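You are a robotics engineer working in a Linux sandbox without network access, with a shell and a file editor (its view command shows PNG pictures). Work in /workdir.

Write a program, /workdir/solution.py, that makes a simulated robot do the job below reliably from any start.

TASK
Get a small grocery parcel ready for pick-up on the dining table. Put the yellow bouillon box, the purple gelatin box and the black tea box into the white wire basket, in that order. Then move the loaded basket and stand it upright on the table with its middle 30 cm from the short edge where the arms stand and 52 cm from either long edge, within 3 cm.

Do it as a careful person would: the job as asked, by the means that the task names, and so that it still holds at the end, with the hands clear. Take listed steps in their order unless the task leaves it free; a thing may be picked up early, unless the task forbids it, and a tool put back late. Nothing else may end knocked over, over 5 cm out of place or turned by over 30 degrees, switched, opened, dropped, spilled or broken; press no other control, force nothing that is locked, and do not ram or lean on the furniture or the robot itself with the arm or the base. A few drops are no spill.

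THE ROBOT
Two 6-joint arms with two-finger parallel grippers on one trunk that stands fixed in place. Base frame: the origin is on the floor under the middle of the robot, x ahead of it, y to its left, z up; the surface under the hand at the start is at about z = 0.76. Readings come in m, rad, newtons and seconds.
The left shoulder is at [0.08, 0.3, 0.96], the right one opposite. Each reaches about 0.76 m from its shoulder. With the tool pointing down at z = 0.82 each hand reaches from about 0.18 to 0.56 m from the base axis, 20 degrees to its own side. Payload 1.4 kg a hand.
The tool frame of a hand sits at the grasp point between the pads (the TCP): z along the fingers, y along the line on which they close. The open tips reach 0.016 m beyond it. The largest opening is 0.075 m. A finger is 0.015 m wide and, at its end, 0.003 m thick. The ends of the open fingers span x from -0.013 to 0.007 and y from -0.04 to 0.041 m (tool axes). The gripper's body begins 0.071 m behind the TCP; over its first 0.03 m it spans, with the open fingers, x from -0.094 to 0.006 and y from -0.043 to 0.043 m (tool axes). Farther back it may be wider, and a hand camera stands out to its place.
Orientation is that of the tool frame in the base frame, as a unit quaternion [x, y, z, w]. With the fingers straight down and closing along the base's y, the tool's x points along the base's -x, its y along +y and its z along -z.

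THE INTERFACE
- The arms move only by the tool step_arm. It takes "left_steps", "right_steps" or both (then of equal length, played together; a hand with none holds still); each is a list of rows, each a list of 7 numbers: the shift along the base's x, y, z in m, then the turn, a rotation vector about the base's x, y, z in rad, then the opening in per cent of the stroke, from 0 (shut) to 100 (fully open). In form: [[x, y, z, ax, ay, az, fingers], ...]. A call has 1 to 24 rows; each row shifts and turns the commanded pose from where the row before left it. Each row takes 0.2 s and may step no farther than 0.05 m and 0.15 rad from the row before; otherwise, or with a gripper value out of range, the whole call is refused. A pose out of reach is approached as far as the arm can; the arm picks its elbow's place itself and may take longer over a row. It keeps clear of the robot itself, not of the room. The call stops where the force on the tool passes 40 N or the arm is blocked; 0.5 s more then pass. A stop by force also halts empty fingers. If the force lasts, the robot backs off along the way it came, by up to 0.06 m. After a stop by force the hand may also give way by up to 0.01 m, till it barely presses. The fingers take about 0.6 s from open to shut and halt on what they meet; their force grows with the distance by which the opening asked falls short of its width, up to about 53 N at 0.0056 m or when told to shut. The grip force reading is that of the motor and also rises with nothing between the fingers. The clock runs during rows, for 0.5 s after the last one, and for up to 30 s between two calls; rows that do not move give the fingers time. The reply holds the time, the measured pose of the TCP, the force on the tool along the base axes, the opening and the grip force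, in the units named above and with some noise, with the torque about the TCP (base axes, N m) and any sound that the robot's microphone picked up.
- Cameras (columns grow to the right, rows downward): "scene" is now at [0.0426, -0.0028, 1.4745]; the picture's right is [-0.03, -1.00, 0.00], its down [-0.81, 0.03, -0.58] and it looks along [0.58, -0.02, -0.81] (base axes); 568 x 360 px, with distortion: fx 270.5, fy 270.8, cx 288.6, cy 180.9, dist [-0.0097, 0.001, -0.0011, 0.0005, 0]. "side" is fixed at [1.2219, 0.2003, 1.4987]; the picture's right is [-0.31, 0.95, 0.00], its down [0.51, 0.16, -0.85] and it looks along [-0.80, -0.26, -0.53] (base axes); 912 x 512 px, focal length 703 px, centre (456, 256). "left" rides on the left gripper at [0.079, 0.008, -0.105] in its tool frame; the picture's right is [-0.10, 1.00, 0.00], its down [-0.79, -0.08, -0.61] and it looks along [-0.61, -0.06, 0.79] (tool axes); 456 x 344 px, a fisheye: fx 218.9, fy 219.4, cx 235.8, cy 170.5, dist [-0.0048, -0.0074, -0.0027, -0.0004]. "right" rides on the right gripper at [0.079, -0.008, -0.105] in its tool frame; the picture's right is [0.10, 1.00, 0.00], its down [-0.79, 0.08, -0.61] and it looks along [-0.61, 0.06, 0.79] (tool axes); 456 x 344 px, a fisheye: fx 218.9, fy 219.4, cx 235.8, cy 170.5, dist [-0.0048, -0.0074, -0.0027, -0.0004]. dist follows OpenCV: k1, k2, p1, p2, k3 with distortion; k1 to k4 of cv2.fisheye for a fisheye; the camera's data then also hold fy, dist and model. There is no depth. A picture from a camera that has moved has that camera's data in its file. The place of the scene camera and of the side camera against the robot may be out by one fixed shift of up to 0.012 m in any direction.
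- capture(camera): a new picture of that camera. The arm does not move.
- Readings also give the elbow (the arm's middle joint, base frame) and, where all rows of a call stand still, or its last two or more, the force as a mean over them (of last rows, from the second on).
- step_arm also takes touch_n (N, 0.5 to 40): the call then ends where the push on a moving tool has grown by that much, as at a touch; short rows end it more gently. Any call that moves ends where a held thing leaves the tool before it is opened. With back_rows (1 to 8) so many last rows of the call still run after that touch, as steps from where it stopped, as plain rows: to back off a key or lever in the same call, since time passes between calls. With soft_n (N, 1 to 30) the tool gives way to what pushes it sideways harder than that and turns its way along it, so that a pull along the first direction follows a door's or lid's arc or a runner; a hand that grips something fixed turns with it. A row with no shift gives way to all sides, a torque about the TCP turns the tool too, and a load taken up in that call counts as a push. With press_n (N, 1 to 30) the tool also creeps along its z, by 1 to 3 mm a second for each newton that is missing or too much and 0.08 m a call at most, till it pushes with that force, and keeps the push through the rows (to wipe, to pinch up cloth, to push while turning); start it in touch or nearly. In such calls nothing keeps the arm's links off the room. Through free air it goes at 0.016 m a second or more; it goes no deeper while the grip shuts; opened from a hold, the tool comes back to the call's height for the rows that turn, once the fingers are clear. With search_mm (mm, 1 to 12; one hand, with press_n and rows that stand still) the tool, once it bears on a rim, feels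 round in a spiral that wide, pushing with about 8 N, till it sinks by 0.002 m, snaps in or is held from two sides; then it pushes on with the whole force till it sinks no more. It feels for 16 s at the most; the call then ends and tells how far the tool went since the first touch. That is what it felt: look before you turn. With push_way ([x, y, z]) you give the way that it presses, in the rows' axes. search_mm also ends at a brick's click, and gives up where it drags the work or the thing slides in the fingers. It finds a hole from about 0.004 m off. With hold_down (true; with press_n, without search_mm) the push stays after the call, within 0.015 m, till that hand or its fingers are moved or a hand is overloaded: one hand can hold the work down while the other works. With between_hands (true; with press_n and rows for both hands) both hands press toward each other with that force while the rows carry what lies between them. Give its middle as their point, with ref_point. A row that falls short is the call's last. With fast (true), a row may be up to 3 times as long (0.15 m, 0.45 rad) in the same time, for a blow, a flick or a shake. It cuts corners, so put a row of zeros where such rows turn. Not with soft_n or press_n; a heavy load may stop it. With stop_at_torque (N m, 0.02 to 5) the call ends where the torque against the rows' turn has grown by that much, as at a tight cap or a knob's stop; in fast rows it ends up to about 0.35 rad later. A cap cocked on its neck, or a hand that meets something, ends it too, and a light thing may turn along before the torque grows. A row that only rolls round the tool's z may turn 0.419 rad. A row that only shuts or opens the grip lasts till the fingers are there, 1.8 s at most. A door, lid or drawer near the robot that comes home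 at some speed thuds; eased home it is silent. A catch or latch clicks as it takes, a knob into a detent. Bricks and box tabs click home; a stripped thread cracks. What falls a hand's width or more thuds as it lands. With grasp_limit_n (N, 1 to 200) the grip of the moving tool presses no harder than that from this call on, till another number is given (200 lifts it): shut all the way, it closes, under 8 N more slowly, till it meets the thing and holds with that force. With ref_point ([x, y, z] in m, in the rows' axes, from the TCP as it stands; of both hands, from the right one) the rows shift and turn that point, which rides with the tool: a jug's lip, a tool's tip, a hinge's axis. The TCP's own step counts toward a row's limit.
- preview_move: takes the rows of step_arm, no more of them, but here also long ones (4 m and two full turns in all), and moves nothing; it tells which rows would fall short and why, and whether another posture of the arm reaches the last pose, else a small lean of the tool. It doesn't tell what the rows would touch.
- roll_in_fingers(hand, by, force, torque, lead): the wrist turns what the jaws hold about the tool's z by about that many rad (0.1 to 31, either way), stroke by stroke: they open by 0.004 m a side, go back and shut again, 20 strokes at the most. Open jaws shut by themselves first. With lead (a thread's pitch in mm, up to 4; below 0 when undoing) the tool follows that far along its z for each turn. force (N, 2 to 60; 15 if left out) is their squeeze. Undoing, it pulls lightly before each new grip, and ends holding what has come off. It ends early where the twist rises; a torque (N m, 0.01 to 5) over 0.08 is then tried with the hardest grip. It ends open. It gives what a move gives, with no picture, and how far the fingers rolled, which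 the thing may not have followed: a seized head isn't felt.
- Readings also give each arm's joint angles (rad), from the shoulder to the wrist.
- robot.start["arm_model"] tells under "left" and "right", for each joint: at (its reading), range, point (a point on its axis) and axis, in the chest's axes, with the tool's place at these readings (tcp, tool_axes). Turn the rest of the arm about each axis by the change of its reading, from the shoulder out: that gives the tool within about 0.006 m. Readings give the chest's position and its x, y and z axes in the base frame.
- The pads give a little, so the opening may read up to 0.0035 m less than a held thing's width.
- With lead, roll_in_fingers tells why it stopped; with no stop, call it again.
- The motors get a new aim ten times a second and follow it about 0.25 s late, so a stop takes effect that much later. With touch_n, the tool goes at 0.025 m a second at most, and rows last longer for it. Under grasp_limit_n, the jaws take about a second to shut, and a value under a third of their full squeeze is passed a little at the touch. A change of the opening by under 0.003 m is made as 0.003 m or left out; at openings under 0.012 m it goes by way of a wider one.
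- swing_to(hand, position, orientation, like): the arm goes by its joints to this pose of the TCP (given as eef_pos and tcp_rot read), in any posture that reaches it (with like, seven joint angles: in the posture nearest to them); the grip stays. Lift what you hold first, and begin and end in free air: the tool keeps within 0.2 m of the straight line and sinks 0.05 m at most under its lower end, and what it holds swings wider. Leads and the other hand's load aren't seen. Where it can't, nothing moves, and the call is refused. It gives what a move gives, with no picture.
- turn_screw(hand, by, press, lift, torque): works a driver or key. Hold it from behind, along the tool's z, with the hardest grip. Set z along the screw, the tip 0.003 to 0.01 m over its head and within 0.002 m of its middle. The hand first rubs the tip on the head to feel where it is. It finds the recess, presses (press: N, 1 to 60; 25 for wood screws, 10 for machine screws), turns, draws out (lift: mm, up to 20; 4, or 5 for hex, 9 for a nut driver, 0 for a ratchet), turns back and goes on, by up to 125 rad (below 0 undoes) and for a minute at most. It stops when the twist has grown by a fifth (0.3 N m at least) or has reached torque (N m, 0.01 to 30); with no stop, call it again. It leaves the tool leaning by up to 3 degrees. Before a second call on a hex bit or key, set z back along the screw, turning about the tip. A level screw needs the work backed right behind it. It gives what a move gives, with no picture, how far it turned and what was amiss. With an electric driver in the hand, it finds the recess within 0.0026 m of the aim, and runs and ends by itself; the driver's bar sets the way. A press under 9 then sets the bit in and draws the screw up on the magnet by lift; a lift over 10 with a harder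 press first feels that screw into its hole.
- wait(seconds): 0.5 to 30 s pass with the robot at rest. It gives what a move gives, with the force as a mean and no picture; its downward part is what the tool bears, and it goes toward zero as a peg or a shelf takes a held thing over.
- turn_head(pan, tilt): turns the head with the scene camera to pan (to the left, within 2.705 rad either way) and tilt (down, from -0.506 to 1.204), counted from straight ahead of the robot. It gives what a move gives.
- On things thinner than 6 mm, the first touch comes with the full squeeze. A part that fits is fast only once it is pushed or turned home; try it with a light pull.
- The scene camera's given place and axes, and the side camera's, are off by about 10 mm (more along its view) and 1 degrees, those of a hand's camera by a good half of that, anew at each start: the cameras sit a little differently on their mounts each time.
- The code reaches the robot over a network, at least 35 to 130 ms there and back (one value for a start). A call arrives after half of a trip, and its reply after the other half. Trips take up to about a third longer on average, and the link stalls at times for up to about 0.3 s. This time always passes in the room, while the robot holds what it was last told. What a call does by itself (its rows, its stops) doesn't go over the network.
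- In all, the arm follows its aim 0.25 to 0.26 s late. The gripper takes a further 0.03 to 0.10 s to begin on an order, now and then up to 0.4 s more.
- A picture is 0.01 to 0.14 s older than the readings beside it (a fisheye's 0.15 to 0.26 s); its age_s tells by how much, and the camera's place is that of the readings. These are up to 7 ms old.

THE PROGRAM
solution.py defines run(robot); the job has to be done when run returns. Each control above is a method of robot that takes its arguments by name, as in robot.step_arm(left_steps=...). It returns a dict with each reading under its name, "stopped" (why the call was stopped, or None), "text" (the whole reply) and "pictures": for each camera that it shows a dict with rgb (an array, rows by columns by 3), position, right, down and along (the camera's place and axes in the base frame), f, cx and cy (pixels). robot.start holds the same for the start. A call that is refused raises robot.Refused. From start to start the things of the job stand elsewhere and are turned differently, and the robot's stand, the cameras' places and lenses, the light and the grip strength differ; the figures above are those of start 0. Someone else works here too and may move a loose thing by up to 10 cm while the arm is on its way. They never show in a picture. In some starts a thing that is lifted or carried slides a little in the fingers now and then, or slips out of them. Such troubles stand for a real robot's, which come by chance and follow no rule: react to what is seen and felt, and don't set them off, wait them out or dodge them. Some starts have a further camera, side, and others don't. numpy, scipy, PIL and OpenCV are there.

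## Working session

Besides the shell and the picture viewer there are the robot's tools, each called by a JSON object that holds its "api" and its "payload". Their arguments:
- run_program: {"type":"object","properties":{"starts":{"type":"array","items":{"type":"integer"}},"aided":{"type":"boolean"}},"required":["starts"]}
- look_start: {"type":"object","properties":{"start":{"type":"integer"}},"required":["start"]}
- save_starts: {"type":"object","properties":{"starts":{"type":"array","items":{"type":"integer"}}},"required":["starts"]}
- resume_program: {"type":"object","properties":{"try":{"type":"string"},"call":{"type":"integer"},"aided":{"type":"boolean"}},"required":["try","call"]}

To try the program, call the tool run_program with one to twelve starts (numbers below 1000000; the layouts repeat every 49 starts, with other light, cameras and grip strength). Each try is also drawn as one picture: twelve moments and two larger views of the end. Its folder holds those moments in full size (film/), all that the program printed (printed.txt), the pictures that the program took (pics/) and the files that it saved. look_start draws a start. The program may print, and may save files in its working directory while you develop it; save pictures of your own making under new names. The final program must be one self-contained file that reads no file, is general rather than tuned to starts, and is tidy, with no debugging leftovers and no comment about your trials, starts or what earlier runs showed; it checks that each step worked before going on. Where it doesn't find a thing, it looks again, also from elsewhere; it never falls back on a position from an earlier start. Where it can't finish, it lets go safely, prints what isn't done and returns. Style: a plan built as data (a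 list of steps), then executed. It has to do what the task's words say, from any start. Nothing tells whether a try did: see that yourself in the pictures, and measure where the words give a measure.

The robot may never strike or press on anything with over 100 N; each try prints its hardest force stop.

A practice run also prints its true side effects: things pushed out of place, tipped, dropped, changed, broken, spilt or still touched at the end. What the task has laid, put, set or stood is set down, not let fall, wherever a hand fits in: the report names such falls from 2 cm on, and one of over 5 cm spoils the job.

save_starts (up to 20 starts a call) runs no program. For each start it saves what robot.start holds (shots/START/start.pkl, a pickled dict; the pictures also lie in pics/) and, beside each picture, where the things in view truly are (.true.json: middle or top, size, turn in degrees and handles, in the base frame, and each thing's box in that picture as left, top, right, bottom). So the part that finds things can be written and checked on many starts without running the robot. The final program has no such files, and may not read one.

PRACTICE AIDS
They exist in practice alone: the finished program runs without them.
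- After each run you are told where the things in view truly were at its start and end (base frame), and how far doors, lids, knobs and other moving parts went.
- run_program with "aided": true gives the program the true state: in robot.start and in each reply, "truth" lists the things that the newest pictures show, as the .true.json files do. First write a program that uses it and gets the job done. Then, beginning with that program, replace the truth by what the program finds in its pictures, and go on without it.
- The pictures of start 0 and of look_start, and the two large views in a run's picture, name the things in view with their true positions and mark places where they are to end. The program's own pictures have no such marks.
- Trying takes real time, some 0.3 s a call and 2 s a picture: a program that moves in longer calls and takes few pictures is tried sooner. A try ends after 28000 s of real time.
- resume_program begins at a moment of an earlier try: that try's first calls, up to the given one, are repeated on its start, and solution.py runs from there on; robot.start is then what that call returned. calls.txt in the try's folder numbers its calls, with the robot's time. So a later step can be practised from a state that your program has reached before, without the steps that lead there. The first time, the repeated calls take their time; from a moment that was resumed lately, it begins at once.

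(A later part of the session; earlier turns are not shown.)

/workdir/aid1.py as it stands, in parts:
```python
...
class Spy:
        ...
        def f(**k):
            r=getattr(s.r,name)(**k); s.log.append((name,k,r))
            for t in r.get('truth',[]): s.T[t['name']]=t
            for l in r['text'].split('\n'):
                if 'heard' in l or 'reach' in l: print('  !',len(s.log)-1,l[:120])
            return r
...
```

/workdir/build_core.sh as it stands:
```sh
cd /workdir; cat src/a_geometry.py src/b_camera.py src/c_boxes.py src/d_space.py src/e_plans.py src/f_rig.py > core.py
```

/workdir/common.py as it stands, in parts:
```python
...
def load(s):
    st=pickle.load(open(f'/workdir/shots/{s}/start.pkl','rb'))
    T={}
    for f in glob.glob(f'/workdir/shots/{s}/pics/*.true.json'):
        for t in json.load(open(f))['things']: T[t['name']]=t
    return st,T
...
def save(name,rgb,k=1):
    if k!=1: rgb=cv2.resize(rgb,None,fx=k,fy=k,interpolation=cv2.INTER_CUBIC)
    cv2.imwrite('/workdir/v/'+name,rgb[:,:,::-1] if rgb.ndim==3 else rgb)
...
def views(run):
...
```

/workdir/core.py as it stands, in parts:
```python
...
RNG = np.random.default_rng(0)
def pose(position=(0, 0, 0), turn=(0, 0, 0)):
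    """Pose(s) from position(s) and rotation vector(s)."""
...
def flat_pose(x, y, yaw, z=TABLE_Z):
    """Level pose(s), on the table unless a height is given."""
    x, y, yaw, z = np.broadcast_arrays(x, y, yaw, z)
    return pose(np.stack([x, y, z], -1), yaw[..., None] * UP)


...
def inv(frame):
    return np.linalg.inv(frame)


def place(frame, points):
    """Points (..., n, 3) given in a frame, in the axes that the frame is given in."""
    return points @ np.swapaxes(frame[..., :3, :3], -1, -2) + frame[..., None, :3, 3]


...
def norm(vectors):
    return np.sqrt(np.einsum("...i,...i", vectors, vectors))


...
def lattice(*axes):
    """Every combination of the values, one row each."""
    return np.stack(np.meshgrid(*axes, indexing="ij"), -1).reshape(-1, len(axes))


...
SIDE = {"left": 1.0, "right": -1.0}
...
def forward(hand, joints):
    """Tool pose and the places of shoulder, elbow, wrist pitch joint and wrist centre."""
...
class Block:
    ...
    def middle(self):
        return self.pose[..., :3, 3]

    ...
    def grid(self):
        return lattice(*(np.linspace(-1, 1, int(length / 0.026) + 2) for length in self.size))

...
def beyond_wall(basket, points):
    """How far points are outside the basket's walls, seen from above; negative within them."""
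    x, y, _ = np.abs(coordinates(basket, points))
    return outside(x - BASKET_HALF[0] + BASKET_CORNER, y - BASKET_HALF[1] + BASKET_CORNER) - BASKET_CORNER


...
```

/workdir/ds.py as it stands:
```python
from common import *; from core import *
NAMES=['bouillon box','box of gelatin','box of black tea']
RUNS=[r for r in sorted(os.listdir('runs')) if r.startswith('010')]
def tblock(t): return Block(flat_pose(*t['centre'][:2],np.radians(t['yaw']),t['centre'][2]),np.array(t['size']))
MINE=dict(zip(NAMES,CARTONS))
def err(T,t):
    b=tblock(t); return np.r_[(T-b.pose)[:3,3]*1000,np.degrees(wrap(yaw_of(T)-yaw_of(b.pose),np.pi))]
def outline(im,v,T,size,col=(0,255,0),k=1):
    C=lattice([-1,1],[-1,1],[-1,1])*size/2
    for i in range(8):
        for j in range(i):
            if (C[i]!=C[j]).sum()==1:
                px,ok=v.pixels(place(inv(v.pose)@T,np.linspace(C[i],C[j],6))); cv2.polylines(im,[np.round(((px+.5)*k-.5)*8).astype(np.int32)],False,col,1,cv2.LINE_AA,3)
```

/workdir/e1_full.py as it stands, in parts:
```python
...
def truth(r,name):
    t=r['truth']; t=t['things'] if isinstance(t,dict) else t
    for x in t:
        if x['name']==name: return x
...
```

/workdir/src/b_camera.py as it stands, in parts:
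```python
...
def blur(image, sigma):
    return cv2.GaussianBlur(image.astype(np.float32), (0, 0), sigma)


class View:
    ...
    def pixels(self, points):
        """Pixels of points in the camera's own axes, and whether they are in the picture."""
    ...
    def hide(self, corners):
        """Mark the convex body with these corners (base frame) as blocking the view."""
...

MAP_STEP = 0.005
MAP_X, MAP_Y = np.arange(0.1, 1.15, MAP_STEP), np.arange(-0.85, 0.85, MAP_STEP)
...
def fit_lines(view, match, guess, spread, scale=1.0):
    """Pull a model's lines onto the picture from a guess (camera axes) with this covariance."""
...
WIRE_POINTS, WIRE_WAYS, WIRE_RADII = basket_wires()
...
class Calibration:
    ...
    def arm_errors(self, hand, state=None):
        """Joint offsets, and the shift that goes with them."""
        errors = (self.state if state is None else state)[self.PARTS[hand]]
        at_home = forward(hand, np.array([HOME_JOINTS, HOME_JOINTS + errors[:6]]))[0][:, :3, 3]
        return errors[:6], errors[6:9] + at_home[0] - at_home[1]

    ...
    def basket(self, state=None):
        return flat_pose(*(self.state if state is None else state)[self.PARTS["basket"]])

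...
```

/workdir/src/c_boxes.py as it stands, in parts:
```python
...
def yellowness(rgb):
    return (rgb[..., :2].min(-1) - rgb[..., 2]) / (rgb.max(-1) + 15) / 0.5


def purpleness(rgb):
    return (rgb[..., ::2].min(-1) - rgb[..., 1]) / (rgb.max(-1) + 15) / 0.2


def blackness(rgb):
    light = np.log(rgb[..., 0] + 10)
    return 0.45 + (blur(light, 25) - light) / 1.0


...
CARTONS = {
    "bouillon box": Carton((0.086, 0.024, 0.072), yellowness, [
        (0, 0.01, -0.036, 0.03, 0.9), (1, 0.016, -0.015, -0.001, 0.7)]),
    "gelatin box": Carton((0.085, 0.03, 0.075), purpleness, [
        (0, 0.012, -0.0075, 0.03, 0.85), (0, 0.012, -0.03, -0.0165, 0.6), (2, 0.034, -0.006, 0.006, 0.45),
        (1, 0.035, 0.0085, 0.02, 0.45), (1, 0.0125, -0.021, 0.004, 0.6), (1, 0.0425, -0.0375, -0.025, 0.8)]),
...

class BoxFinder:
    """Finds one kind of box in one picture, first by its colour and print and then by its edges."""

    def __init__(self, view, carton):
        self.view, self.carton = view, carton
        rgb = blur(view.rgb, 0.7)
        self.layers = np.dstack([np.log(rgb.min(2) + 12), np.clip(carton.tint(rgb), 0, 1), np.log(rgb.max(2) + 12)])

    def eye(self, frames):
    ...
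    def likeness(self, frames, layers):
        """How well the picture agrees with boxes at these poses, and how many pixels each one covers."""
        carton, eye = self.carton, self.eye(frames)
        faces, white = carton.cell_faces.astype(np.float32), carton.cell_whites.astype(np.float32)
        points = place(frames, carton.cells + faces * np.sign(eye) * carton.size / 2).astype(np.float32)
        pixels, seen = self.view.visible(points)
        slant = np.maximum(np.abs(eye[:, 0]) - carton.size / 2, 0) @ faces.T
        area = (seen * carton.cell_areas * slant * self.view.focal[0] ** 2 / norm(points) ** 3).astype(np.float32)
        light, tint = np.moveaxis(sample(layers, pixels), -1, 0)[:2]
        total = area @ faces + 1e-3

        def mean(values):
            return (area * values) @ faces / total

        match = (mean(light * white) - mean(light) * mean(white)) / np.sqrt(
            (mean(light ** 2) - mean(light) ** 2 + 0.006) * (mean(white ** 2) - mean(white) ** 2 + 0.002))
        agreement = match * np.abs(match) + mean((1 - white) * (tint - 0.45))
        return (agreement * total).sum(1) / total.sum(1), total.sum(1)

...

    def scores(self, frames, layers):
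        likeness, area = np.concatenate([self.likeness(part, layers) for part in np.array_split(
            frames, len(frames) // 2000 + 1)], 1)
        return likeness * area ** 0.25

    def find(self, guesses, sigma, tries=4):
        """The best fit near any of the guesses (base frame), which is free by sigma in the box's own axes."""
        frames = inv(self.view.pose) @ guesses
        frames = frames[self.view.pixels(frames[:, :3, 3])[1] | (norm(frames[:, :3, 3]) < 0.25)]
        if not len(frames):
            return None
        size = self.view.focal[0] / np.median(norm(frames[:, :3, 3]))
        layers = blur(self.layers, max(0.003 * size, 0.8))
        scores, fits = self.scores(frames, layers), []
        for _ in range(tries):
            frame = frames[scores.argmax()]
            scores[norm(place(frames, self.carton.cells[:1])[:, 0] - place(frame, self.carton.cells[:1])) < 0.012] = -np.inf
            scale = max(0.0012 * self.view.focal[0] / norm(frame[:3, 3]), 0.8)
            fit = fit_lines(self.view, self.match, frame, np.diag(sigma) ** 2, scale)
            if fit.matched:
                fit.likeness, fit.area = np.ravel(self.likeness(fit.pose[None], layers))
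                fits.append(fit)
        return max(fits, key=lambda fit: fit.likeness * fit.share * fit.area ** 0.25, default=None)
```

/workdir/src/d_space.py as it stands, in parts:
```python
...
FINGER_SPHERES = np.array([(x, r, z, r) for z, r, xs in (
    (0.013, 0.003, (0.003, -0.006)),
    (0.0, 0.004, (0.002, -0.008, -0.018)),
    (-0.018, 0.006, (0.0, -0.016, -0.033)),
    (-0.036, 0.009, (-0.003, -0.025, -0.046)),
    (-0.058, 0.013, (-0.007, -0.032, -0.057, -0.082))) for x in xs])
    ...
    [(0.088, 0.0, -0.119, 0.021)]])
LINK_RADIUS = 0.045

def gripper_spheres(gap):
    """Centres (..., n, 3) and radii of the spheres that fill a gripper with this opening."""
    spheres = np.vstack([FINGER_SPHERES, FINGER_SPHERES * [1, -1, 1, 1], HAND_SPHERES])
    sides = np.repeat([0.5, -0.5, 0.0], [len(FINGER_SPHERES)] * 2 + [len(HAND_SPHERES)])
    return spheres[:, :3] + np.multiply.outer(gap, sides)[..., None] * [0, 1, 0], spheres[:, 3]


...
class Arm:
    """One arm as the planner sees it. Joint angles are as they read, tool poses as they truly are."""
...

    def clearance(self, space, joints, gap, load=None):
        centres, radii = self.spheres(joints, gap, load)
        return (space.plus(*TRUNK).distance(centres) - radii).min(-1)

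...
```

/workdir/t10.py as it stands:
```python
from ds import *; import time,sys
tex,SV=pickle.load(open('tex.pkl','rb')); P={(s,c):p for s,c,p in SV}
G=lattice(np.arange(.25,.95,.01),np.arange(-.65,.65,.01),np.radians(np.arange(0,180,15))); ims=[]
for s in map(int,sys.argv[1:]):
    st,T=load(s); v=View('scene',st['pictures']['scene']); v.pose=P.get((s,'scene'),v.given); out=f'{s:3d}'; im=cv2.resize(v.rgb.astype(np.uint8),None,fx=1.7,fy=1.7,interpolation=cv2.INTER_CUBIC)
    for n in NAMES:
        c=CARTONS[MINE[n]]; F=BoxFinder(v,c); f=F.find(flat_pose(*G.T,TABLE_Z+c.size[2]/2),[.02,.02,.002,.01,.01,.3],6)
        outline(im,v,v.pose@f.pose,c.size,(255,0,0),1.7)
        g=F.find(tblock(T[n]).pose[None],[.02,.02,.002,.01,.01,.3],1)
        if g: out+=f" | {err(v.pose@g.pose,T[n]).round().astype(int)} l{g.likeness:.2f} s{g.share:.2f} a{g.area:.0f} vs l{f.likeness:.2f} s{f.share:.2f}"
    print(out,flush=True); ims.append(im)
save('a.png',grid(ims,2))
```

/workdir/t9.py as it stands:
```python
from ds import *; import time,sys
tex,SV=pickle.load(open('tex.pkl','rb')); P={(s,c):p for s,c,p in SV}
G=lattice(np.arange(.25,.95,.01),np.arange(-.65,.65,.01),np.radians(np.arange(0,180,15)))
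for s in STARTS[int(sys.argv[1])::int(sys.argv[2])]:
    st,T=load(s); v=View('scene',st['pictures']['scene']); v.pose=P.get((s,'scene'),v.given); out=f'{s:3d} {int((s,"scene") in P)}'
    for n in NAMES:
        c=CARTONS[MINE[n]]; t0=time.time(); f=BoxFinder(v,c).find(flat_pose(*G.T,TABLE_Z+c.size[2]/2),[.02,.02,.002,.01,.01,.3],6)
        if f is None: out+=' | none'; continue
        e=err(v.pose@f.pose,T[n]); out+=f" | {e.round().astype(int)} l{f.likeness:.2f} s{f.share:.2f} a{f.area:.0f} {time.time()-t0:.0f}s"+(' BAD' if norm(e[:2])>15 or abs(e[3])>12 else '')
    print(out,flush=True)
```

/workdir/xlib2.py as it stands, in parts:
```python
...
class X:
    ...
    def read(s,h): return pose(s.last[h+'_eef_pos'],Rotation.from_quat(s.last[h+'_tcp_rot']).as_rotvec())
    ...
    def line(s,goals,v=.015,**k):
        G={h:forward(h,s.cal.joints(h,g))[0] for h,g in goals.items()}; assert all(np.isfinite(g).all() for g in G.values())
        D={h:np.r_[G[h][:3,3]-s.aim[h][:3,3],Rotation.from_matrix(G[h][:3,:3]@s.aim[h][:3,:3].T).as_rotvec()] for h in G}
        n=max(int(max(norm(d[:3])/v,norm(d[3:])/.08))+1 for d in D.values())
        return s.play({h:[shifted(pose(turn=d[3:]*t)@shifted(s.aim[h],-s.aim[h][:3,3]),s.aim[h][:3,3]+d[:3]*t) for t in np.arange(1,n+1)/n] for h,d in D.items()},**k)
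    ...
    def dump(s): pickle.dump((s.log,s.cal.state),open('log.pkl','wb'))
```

View /workdir/v/a.png

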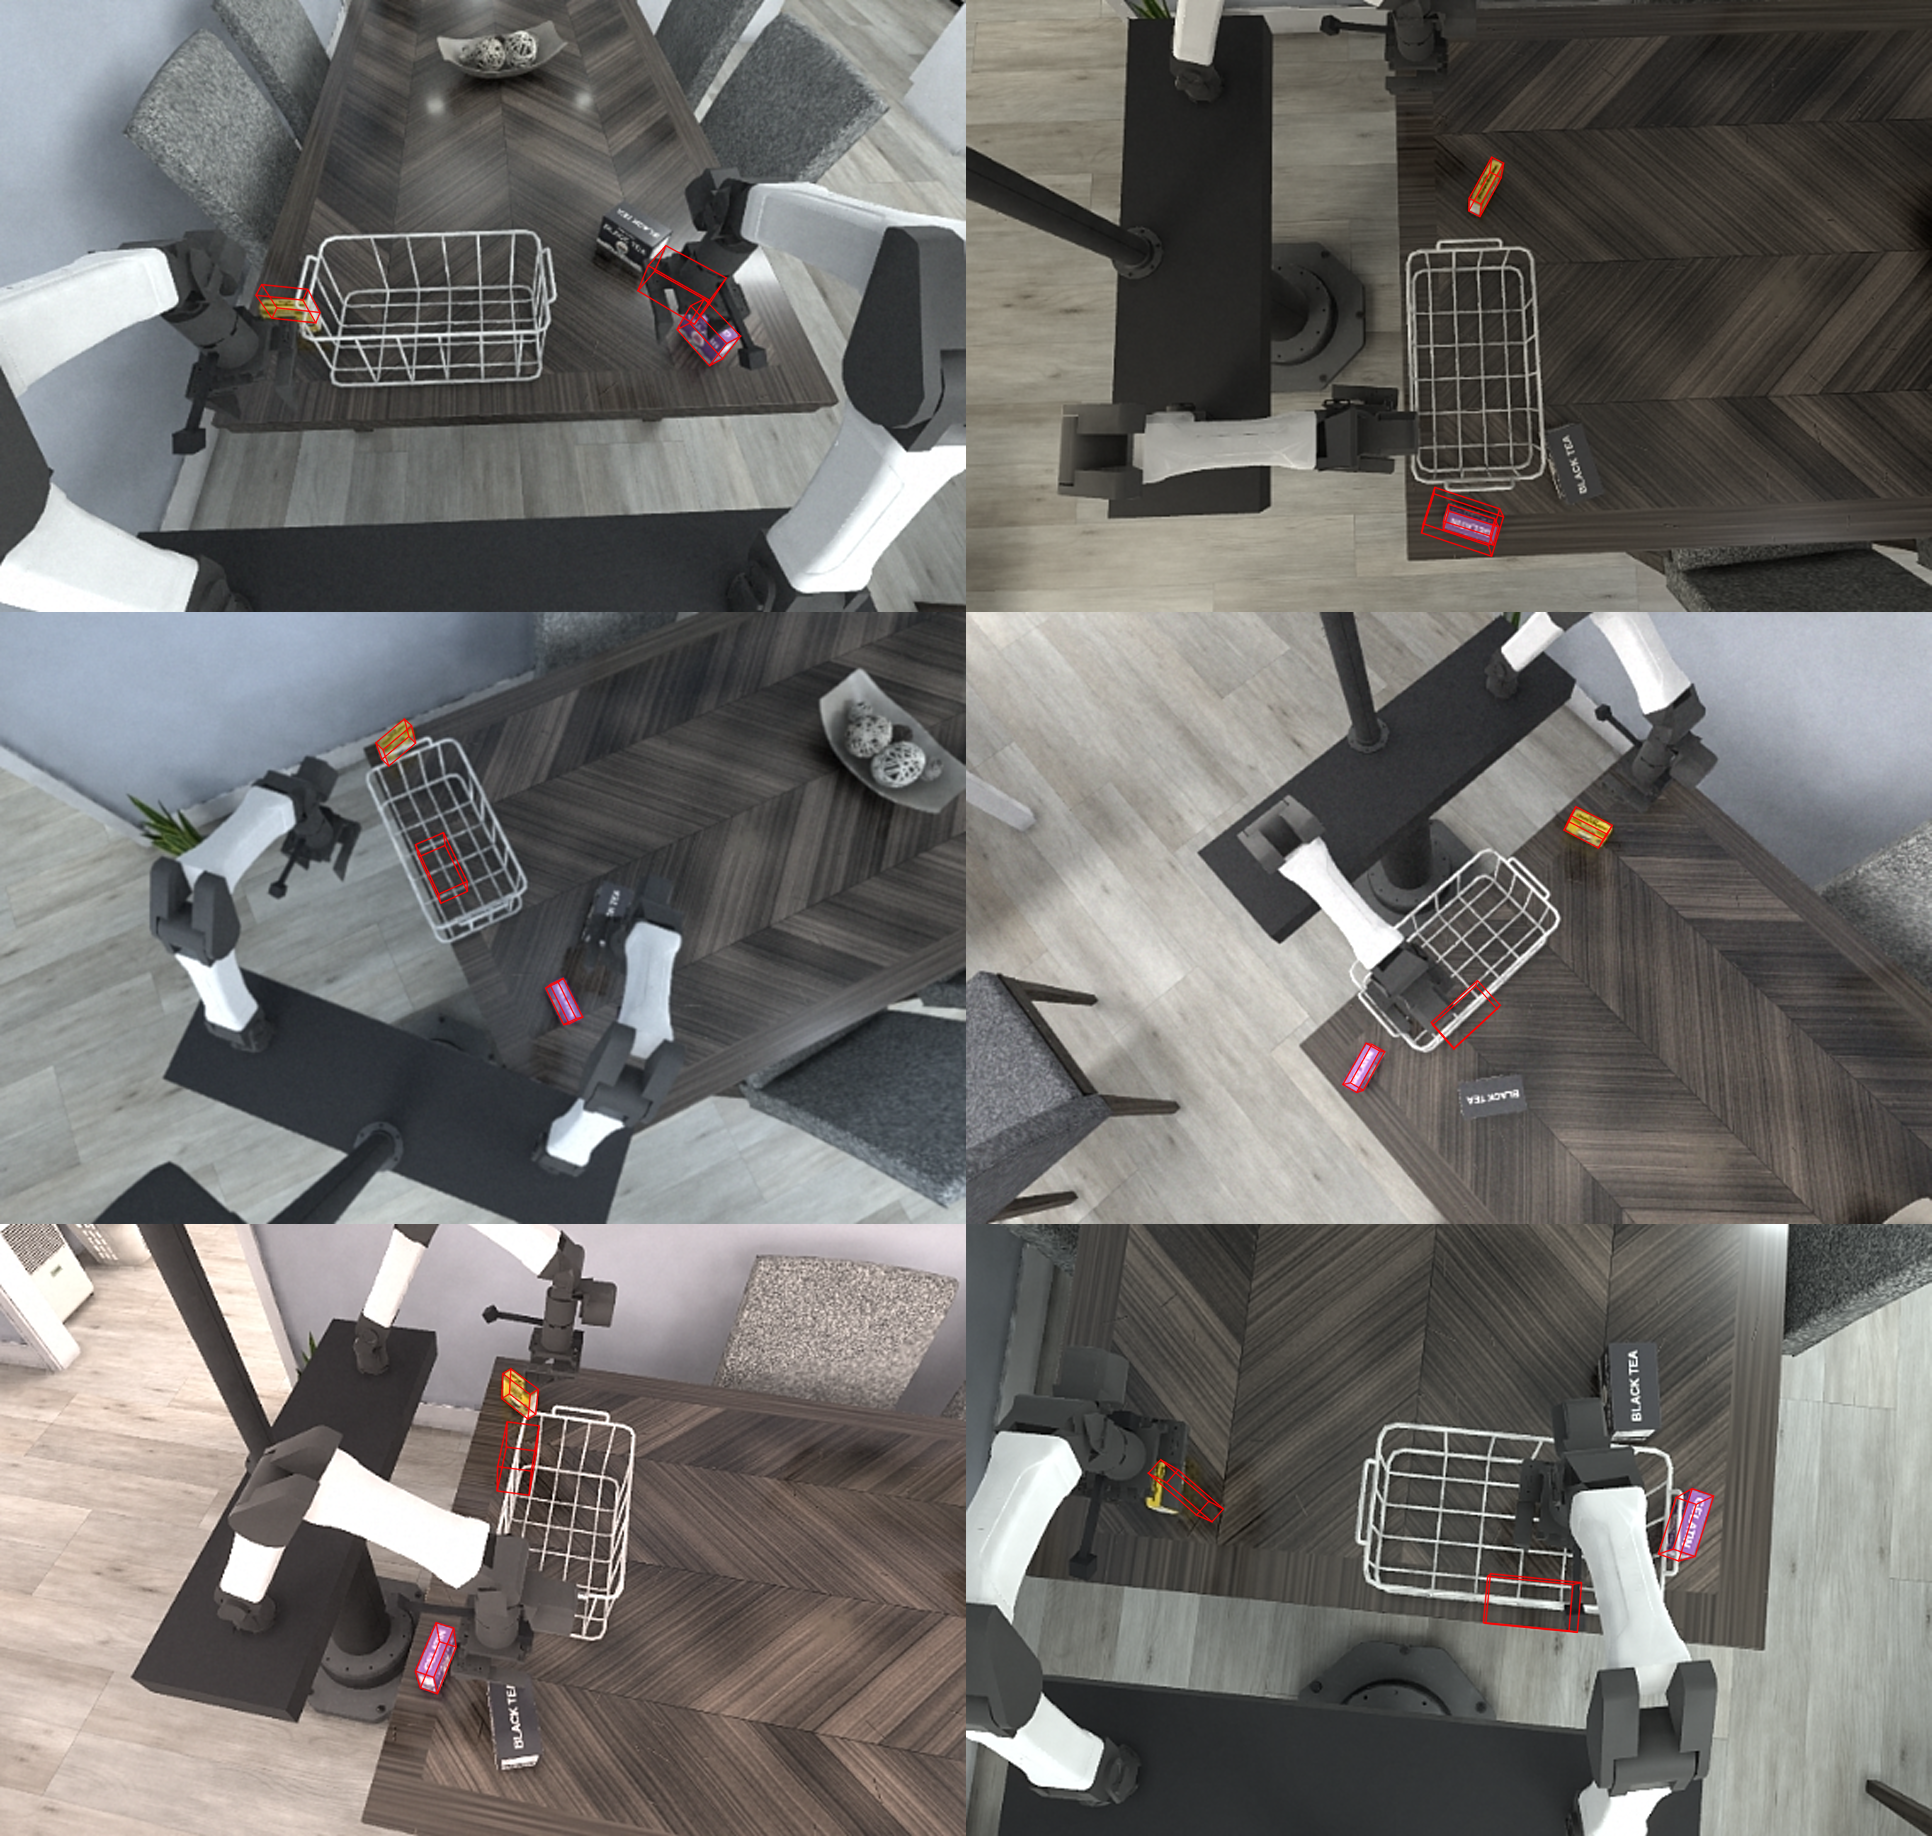

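```bash
cd /workdir; python3 - <<'E'
s=open('src/b_camera.py').read()
s=s.replace('''MAP_STEP = 0.005''','''    def hide_lines(self, points, ways, radii):
        """Mark thin rods as blocking the view, each given by its middle and half its run (base frame)."""
        starts, ends = (place(inv(self.pose), points + s * ways) for s in (-1, 1))
        widths = 2 * radii * self.focal[0] / norm(starts) + 1.5
        (starts, start_seen), (ends, end_seen) = self.pixels(starts), self.pixels(ends)
        for i in np.flatnonzero(start_seen & end_seen):
            cv2.line(self.free, np.round(8 * starts[i]).astype(int), np.round(8 * ends[i]).astype(int), 0.0,
                     int(widths[i]), shift=3)


MAP_STEP = 0.005''').replace("0.0)\n\n\n    def hide_lines","0.0)\n\n    def hide_lines")
open('src/b_camera.py','w').write(s)
s=open('src/d_space.py').read()
s=s.replace('''    def clearance(self''','''    def bodies(self, joints, gap):
        """The corners of convex bodies that cover the arm: the fingers and the palm first."""
        offsets, shift = self.calibration.arm_errors(self.hand)
        tool, links = forward(self.hand, joints + offsets)
        centres, radii = gripper_spheres(gap)
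        cube = lattice(*[(-0.8, 0.8)] * 3)
        corners = place(tool, centres)[:, None] + radii[:, None, None] * cube @ tool[:3, :3].T
        parts = np.split(corners, np.cumsum([len(FINGER_SPHERES), len(FINGER_SPHERES), PALM_SPHERES]))
        parts += [links[i:i + 2, None] + 1.5 * LINK_RADIUS * cube for i in range(3)]
        return [part.reshape(-1, 3) + shift for part in parts]

    def clearance(self''').replace("LINK_RADIUS = 0.045","PALM_SPHERES, LINK_RADIUS = 14, 0.045")
open('src/d_space.py','w').write(s)
s=open('src/c_boxes.py').read()
s=s[:s.index('    def scores(')]+'''    def scores(self, frames, layers):
        likeness, area = np.concatenate([self.likeness(part, layers) for part in np.array_split(
            frames, len(frames) // 2000 + 1)], 1)
        return likeness * area ** 0.25

    def find(self, guesses, sigma, tries=4):
        """The best fit near any of the guesses (base frame), each free by sigma in the box's own axes."""
        frames = inv(self.view.pose) @ guesses
        frames = frames[self.view.pixels(frames[:, :3, 3])[1] | (norm(frames[:, :3, 3]) < 0.25)]
        if not len(frames):
            return None
        size = self.view.focal[0] / np.median(norm(frames[:, :3, 3]))
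        for fineness in (1, 0.6, 0.35):
            layers = blur(self.layers, 0.005 * fineness * size + 0.2)
            scores = self.scores(frames, layers)
            starts = []
            while len(starts) < 6 * tries * fineness and np.isfinite(scores.max()):
                starts.append(frames[scores.argmax()])
                scores[norm(frames[:, :3, 3] - starts[-1][:3, 3]) < 0.008] = -np.inf
            draws = RNG.normal(size=(120, 1, 6)) * fineness * np.minimum(sigma, [0.006] * 3 + [0.14] * 3)
            frames = (np.array(starts) @ pose(draws[..., :3], draws[..., 3:])).reshape(-1, 4, 4)
        fits = []
        for frame in starts[:tries]:
            scale = max(0.0012 * self.view.focal[0] / norm(frame[:3, 3]), 0.7)
            fit = fit_lines(self.view, self.match, frame, np.diag(sigma) ** 2, scale)
            if fit.matched:
                fit.likeness, fit.area = np.ravel(self.likeness(fit.pose[None], layers))
                fits.append(fit)
        return max(fits, key=lambda fit: fit.likeness * fit.share * fit.area ** 0.25, default=None)

'''
s=s.replace("return 0.45 + (blur(light, 25) - light) / 1.0","return 0.45 + blur(light, 25) - light - 2 * np.maximum(np.maximum(yellowness(rgb), purpleness(rgb)) - 0.5, 0)")
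open('src/c_boxes.py','w').write(s)
E
sh build_core.sh
cat >> ds.py <<'E'
def mask(v,r,cal,basket=None):
    v.free[:]=1
    for h in SIDE:
        B=Arm(h,cal).bodies(np.delete(r[h+'_joint angles'],2),r[h+'_finger_gap'])
        for b in (B[:3] if h==v.camera else B): v.hide(b)
    if basket is not None: v.hide_lines(place(basket,WIRE_POINTS),0.011*WIRE_WAYS@basket[:3,:3].T,WIRE_RADII)
def tbasket(T): b=T['freezer basket']; return flat_pose(*b['centre'][:2],np.radians(b['yaw']))
E
sed -i 's/; out=f.{s:3d} {int/; mask(v,st,Calibration(),tbasket(T))&/' t9.py
sed -i "s/; out=f'{s:3d}'; im=cv2.resize(v.rgb.astype(np.uint8)/; mask(v,st,Calibration(),tbasket(T)); out=f'{s:3d}'; im=cv2.resize((v.rgb*(1-(1-v.free[...,None])*[.4,0,.4])).astype(np.uint8)/" t10.py
(OMP_NUM_THREADS=1 timeout 550 python3 t9.py 0 2 > /tmp/o1 & OMP_NUM_THREADS=1 timeout 550 python3 t9.py 1 2 > /tmp/o2; wait); sort -n /tmp/o1 /tmp/o2 | sed 's/ [0-9]s//g; s/  */ /g'
```

```text
 0 1 | [ 137 -718 4 39] l0.33 s0.47 a23 BAD | [-1 -1 0 0] l0.60 s0.56 a275 | [-236 209 -1 -50] l0.33 s0.15 a620 BAD
 1 1 | [ 3 3 -4 -1] l0.47 s0.77 a262 | [-1 -1 3 -1] l0.71 s0.58 a465 | [-96 651 1 1] l0.35 s0.27 a571 BAD
 2 1 | [4 1 5 1] l0.57 s0.52 a420 | [-1 2 1 0] l0.91 s0.68 a296 | [12 -3 0 -1] l0.34 s0.48 a1660
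 3 1 | [ 0 0 1 -1] l0.44 s0.75 a344 | [ 0 1 1 -1] l0.41 s0.58 a427 | [-242 424 0 -41] l0.46 s0.25 a1039 BAD
 4 1 | [-1 2 2 3] l0.47 s0.65 a299 | [0 0 1 3] l0.85 s0.69 a284 | [1 1 0 1] l0.76 s0.36 a742
 5 1 | [-3 -2 -5 3] l0.48 s0.59 a231 | [-1 1 0 2] l0.54 s0.51 a270 | [-1 -2 -1 0] l0.67 s0.41 a1379
 6 1 | [ 0 4 -5 -1] l0.45 s0.76 a323 | [0 0 8 0] l0.88 s0.85 a401 | [ 0 -1 -1 0] l0.64 s0.45 a1000
 7 1 | [ 1 1 -1 0] l0.58 s0.71 a771 | [ 3 -1 -5 0] l0.75 s0.65 a664 | [-1 1 2 0] l0.63 s0.53 a1790
 8 1 | [-1 2 -1 0] l0.50 s0.76 a473 | [3 3 6 2] l0.68 s0.66 a488 | [1 4 6 0] l0.54 s0.62 a1199
 9 1 | [-1 -2 6 0] l0.49 s0.74 a665 | [-1 0 7 0] l0.83 s0.55 a840 | [ 1 -1 0 0] l0.63 s0.38 a1779
 10 1 | [-1 0 5 1] l0.44 s0.70 a382 | [-3 4 4 0] l0.66 s0.56 a258 | [-264 177 1 -84] l0.27 s0.19 a721 BAD
 11 1 | [-1 1 4 3] l0.49 s0.67 a299 | [ 3 -5 -5 -4] l0.94 s0.83 a89 | [ 0 0 0 -1] l0.65 s0.32 a678
 12 1 | [-1 0 0 0] l0.41 s0.83 a191 | [0 0 2 2] l0.72 s0.58 a277 | [-78 -8 3 78] l0.64 s0.40 a206 BAD
 13 1 | [-1 1 5 1] l0.59 s0.62 a558 | [-1 -1 4 2] l0.83 s1.00 a48 | [ 0 -6 1 0] l0.50 s0.28 a1611
 14 0 | [-33 18 9 1] l0.37 s0.94 a286 BAD | [-27 13 7 0] l0.85 s0.75 a181 BAD | [-25 16 -2 1] l0.76 s0.55 a872 BAD
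 15 1 | [-2 0 2 0] l0.56 s0.62 a521 | [ 0 -1 5 0] l0.92 s0.65 a483 | [-1 1 2 -1] l0.62 s0.40 a1203
 16 1 | [-3 -1 5 -1] l0.43 s0.53 a411 | none | [-271 369 0 -83] l0.21 s0.12 a1069 BAD
 17 1 | [-1 4 -3 0] l0.34 s0.83 a223 | [ 0 -1 5 0] l0.95 s0.88 a193 | [-1 -1 2 1] l0.66 s0.54 a1256
 18 1 | [ 1 6 -6 1] l0.39 s0.67 a145 | [-2 -3 2 -1] l0.81 s0.47 a283 | [0 2 0 1] l0.84 s0.36 a693
 19 1 | [ 1 1 -3 0] l0.38 s0.94 a240 | [-2 2 6 -3] l0.57 s0.77 a193 | [ 431 -386 2 -8] l0.62 s0.18 a405 BAD
 20 1 | [-1 3 3 1] l0.54 s0.53 a410 | [-1 -2 1 -1] l0.68 s0.64 a421 | [-3 2 7 0] l0.66 s0.57 a927
 21 1 | [ 2 -1 3 1] l0.58 s0.65 a770 | [4 3 6 1] l0.73 s0.77 a687 | [3 2 4 0] l0.67 s0.53 a2366
 22 1 | [0 0 4 1] l0.45 s0.82 a563 | [2 3 8 0] l0.78 s0.68 a694 | [0 1 3 0] l0.72 s0.46 a1599
 23 1 | [ 0 -1 5 -1] l0.41 s0.67 a241 | [ 2 -1 1 0] l0.80 s0.61 a191 | [1 1 4 0] l0.63 s0.45 a810
 24 1 | [-2 -2 5 0] l0.58 s0.59 a328 | [-1 3 6 1] l0.86 s0.74 a295 | [ 1 4 -1 1] l0.62 s0.34 a736
 25 1 | [-1 3 1 -3] l0.45 s0.64 a264 | [ 2 2 1 -1] l0.66 s0.65 a417 | [-1 -1 1 -2] l0.62 s0.40 a1030
 26 1 | [0 0 7 1] l0.45 s0.78 a311 | [ 3 -2 0 2] l0.65 s0.62 a254 | [ 1 -1 -2 -1] l0.58 s0.46 a907
 27 1 | [0 1 4 1] l0.46 s0.79 a573 | [0 2 6 0] l0.75 s0.65 a660 | [-472 -328 0 80] l0.56 s0.62 a254 BAD
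 28 1 | [-3 -2 7 0] l0.57 s0.78 a428 | [-2 1 5 -1] l0.73 s0.51 a559 | [-210 253 3 86] l0.31 s0.33 a677 BAD
 29 1 | [-1 -1 5 1] l0.55 s0.71 a696 | [ 2 -1 0 0] l0.56 s0.60 a446 | [-335 427 2 87] l0.32 s0.44 a834 BAD
 30 1 | [ 0 -2 3 3] l0.49 s0.74 a331 | [-1 -1 3 2] l0.79 s0.76 a458 | [0 0 3 2] l0.66 s0.45 a1083
 31 1 | [ 2 3 -7 0] l0.50 s0.72 a342 | [-1 0 6 1] l0.84 s0.79 a644 | [-2 1 6 0] l0.59 s0.48 a1671
 32 1 | [2 0 4 0] l0.61 s0.74 a263 | [-1 -1 -2 0] l0.86 s0.56 a341 | [-1 0 -1 3] l0.60 s0.56 a1060
 33 1 | [0 1 3 1] l0.33 s0.73 a154 | [ 0 -1 2 -2] l0.84 s0.56 a267 | [1 1 5 0] l0.76 s0.38 a678
 34 1 | [0 1 0 1] l0.48 s0.74 a351 | [ 1 -3 -4 1] l0.85 s0.40 a402 | [0 1 3 1] l0.60 s0.47 a861
 35 1 | [-1 2 4 3] l0.50 s0.68 a391 | [ 1 -1 -4 -3] l0.78 s0.61 a355 | [ 1 3 2 -1] l0.75 s0.45 a1013
 36 1 | [ 3 37 5 30] l0.20 s0.50 a18 BAD | [0 0 4 0] l0.89 s0.93 a226 | [-2 1 0 0] l0.65 s0.49 a1358
 37 1 | [ 2 -1 6 0] l0.47 s0.61 a213 | [-3 -4 -2 1] l0.50 s0.41 a265 | [-230 741 1 38] l0.37 s0.36 a435 BAD
 39 1 | [ 1 2 8 -1] l0.35 s0.76 a255 | [-4 0 3 -6] l0.52 s0.44 a345 | none
 40 1 | [-2 0 8 0] l0.44 s0.65 a607 | [-1 0 6 0] l0.75 s0.54 a746 | [1 1 2 1] l0.63 s0.30 a1767
 41 1 | [-4 0 -4 1] l0.54 s0.49 a674 | [-1 -2 -5 3] l0.67 s0.56 a707 | [-1 -1 -2 0] l0.70 s0.43 a1569
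 42 1 | [-1 1 5 0] l0.50 s0.81 a572 | [-1 0 8 1] l0.81 s0.65 a633 | [ 2 -2 -1 0] l0.57 s0.49 a1540
 43 1 | [ 1 -1 2 1] l0.55 s0.72 a684 | [-2 2 6 -3] l0.62 s0.68 a507 | [-1 1 6 0] l0.62 s0.39 a1623
 45 1 | [-4 0 8 1] l0.51 s0.67 a266 | [ 3 -4 -2 1] l0.90 s0.77 a284 | [5 2 5 1] l0.52 s0.40 a875
 46 1 | [-6 -2 9 -1] l0.38 s0.72 a431 | none | [-110 421 -3 7] l0.45 s0.30 a1289 BAD
 47 1 | [0 0 2 0] l0.44 s0.75 a407 | [-1 0 8 0] l0.83 s0.73 a589 | [0 2 5 0] l0.61 s0.49 a1486
 48 1 | [-1 4 -8 1] l0.33 s0.88 a272 | [0 3 7 1] l0.85 s0.51 a366 | [0 0 3 1] l0.61 s0.44 a936
 61 1 | [-2 -3 3 -1] l0.46 s0.83 a191 | [1 2 9 0] l0.91 s0.60 a243 | [-24 447 -1 44] l0.74 s0.17 a163 BAD
110 1 | [ 1 0 3 -2] l0.48 s0.81 a347 | [ 0 -1 1 1] l0.85 s0.77 a380 | [-70 -7 -1 86] l0.50 s0.38 a419 BAD
```

```bash
cd /workdir; python3 - <<'E'
s=open('src/c_boxes.py').read()
s=s.replace('''    def find(self, guesses, sigma, tries=4):
        """The best fit near any of the guesses (base frame), each free by sigma in the box's own axes."""''','''    def find(self, guesses, sigma, tries=4):
        """The best fit near any of the guesses (base frame), each loose by sigma in the box's own axes."""''')
s=s.replace("np.diag(sigma) ** 2, scale)","np.diag(sigma + SIGHT_SIGMA) ** 2, scale)")
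s=s.replace("class BoxFinder:","SIGHT_SIGMA = np.r_[[0.003] * 3, [0.01] * 3]\n\n\nclass BoxFinder:")
s=s.replace('''fit.likeness, fit.area = np.ravel(self.likeness(fit.pose[None], layers))''','''fit.likeness, fit.area, fit.shown = np.ravel(self.likeness(fit.pose[None], layers))''')
s=s.replace("likeness, area = np.concatenate","likeness, area, shown = np.concatenate").replace("return likeness * area ** 0.25","return likeness * (area * shown) ** 0.25")
s=s.replace("area = (seen * carton.cell_areas * slant * self.view.focal[0] ** 2 / norm(points) ** 3).astype(np.float32)","whole = (carton.cell_areas * slant * self.view.focal[0] ** 2 / norm(points) ** 3).astype(np.float32)\n        area = whole * seen")
s=s.replace("/ total.sum(1), total.sum(1)","/ total.sum(1), total.sum(1), area.sum(1) / (whole.sum(1) + 1)")
s=s.replace("fit.likeness * fit.share * fit.area ** 0.25","fit.likeness * fit.share * (fit.area * fit.shown) ** 0.25")
open('src/c_boxes.py','w').write(s)
E
sh build_core.sh
cat > t11.py <<'E'
from ds import *; import time,sys
rng=np.random.default_rng(1); R=[]; S=np.array([.01,.01,0,0,0,.15])
for run in RUNS[int(sys.argv[1])::2]:
    cal,vs,log=views(run); cnt=0
    for v in vs:
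        if v.i<37 or 'freezer basket' not in v.truth or rng.random()<(.3 if v.camera in SIDE else .7): continue
        for n in NAMES:
            t=v.truth.get(n)
            if not t or t.get('tilt',0)>1 or t['centre'][2]>.806: continue
            b=tblock(t); d=norm(b.middle-v.pose[:3,3])
            if v.camera in SIDE and d>.45: continue
            mask(v,v.last,cal,tbasket(v.truth))
            for m in NAMES:
                if m!=n and m in v.truth and norm(tblock(v.truth[m]).middle-v.pose[:3,3])<d: o=tblock(v.truth[m]); v.hide(place(o.pose,lattice(*[(-.5,.5)]*3)*o.size))
            c=CARTONS[MINE[n]]; F=BoxFinder(v,c); shown=F.likeness((inv(v.pose)@b.pose)[None],F.layers)[2][0]
            if shown<.3: continue
            for false in (0,1):
                a=rng.uniform(0,6.3); off=rng.uniform(.07,.1) if false else 0
                g=b.pose@flat_pose(*(rng.normal(size=2)*.006+off*np.array([np.cos(a),np.sin(a)])),rng.normal()*(.5 if false else .07),0)
                x=rng.normal(size=(400,6))*S; t0=time.time(); f=F.find(g@pose(x[:,:3],x[:,3:]),S,2)
                if f: R.append(dict(run=run,i=v.i,cam=v.camera,n=n,false=false,d=d,e=err(v.pose@f.pose,t),l=f.likeness,s=f.share,a=f.area,shown=f.shown,m=f.matched,t=time.time()-t0,T=v.pose@f.pose,packed=beyond_wall(tbasket(v.truth),b.middle[None])[0]<0))
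pickle.dump(R,open(f'/tmp/r{sys.argv[1]}.pkl','wb'))
E
cat > t12.py <<'E'
from ds import *
R=sum((pickle.load(open(f'/tmp/r{i}.pkl','rb')) for i in (0,1)),[]); q=lambda x:np.percentile(x,[3,10,50,90,97]).round(2)
print('time',q([r['t'] for r in R]))
for n in NAMES:
  for kind,sel in (('scene',lambda r:r['cam']=='scene'),('far',lambda r:r['cam']!='scene' and r['d']>.24),('near',lambda r:r['d']<=.24)):
    A=[r for r in R if r['n']==n and sel(r)]; ok=[r for r in A if norm(r['e'][:2])<12 and abs(r['e'][3])<10]; bad=[r for r in A if not(norm(r['e'][:2])<12 and abs(r['e'][3])<10)]; E=np.array([r['e'] for r in ok])
    print(n[-7:],kind,'ok',len(ok),'missed',sum(not r['false'] for r in bad),'mean',E.mean(0).round(1),'sd',E.std(0).round(1))
    print('    ok l',q([r['l'] for r in ok]),'s',q([r['s'] for r in ok]),'\n    bad l',q([r['l'] for r in bad]),'s',q([r['s'] for r in bad]))
E
(OMP_NUM_THREADS=1 timeout 550 python3 t11.py 0 & OMP_NUM_THREADS=1 timeout 550 python3 t11.py 1; wait); python3 t12.py
```

```text
time [0.05 0.06 0.07 0.1  0.11]
lon box scene ok 34 missed 0 mean [ 1.1 -0.5  0.4  0.2] sd [1.8 2.1 0.6 1. ]
    ok l [0.27 0.32 0.42 0.53 0.59] s [0.53 0.61 0.75 0.87 0.92] 
    bad l [-0.3  -0.16  0.12  0.26  0.33] s [0.24 0.28 0.42 0.55 0.57]
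lon box far ok 39 missed 6 mean [-0.7 -1.1 -0.1  0.4] sd [2.5 2.7 2.3 2. ]
    ok l [0.2  0.28 0.5  0.59 0.62] s [0.52 0.55 0.64 0.79 0.9 ] 
    bad l [-0.16 -0.06  0.1   0.53  0.68] s [0.1  0.13 0.25 0.46 0.57]
lon box near ok 29 missed 0 mean [ 1.1  0.7 -1.1  0.2] sd [2.1 3.  2.5 0.8]
    ok l [0.21 0.41 0.49 0.62 0.64] s [0.61 0.69 0.75 0.9  0.91] 
    bad l [-0.25 -0.16 -0.01  0.4   0.52] s [0.15 0.18 0.31 0.6  0.68]
gelatin scene ok 33 missed 0 mean [ 0.6 -1.1  0.9  0.2] sd [1.5 1.3 0.6 2.2]
    ok l [0.59 0.64 0.77 0.88 1.07] s [0.46 0.52 0.6  0.8  0.83] 
    bad l [-0.4  -0.3   0.    0.34  0.42] s [0.1  0.13 0.23 0.44 0.55]
gelatin far ok 36 missed 4 mean [-1.  -1.3  2.3  0.4] sd [2.5 3.  3.  0.7]
    ok l [0.45 0.5  0.7  0.88 0.9 ] s [0.47 0.53 0.67 0.78 0.84] 
    bad l [-0.26 -0.08  0.18  0.36  0.54] s [0.11 0.11 0.2  0.46 0.51]
gelatin near ok 14 missed 0 mean [-0.4  0.1  2.4 -0. ] sd [2.1 3.1 2.  0.4]
    ok l [0.62 0.64 0.8  0.9  0.96] s [0.66 0.71 0.86 0.91 0.93] 
    bad l [-0.25 -0.23  0.02  0.24  0.34] s [0.08 0.11 0.17 0.39 0.41]
ack tea scene ok 34 missed 2 mean [ 1.5 -0.3 -0.2  0.5] sd [2.1 2.7 1.1 0.7]
    ok l [0.38 0.42 0.63 0.75 0.78] s [0.31 0.35 0.44 0.58 0.62] 
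    bad l [-0.04  0.07  0.16  0.32  0.5 ] s [0.07 0.08 0.2  0.38 0.5 ]
ack tea far ok 62 missed 6 mean [ 0.3  0.6 -0.3  0.4] sd [4.2 2.8 3.6 0.9]
    ok l [0.37 0.54 0.69 0.78 0.87] s [0.36 0.38 0.48 0.59 0.66] 
    bad l [0.04 0.08 0.17 0.41 0.74] s [0.07 0.08 0.16 0.34 0.48]
ack tea near ok 38 missed 8 mean [ 0.9 -0.6 -0.2  0.5] sd [3.6 3.2 2.2 2.3]
    ok l [0.32 0.41 0.72 0.81 0.83] s [0.46 0.49 0.62 0.75 0.83] 
    bad l [0.   0.06 0.16 0.59 0.69] s [0.08 0.1  0.27 0.44 0.58]
```

```bash
cd /workdir; cat > t13.py <<'E'
from ds import *; import sys
R=sum((pickle.load(open(f'/tmp/r{i}.pkl','rb')) for i in (0,1)),[])
good=lambda r:norm(r['e'][:2])<12 and abs(r['e'][3])<10
sel=[r for r in R if eval(sys.argv[1])][:20]; ims=[]; C={}
for r in sel:
    if r['run'] not in C: C={r['run']:views(r['run'])}
    cal,vs,log=C[r['run']]; v=[v for v in vs if v.i==r['i']][0]; mask(v,v.last,cal,tbasket(v.truth)); im=(v.rgb*(1-(1-v.free[...,None])*[.3,0,.3])).astype(np.uint8); b=tblock(v.truth[r['n']])
    outline(im,v,b.pose,b.size,(0,255,255)); outline(im,v,r['T'],b.size,(255,0,0)); cv2.putText(im,f"{r['run'][9:]}:{r['i']} f{r['false']} l{r['l']:.2f} s{r['s']:.2f} v{r['shown']:.2f}",(5,15),0,.5,(255,255,0),1); ims.append(im[:344,:456] if v.fisheye else im[:344,56:512])
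save('a.png',grid(ims,4)); print(len(sel))
E
python3 t13.py "not good(r) and (not r['false'] or r['l']*r['s']>.2)"
```

```text
20
```

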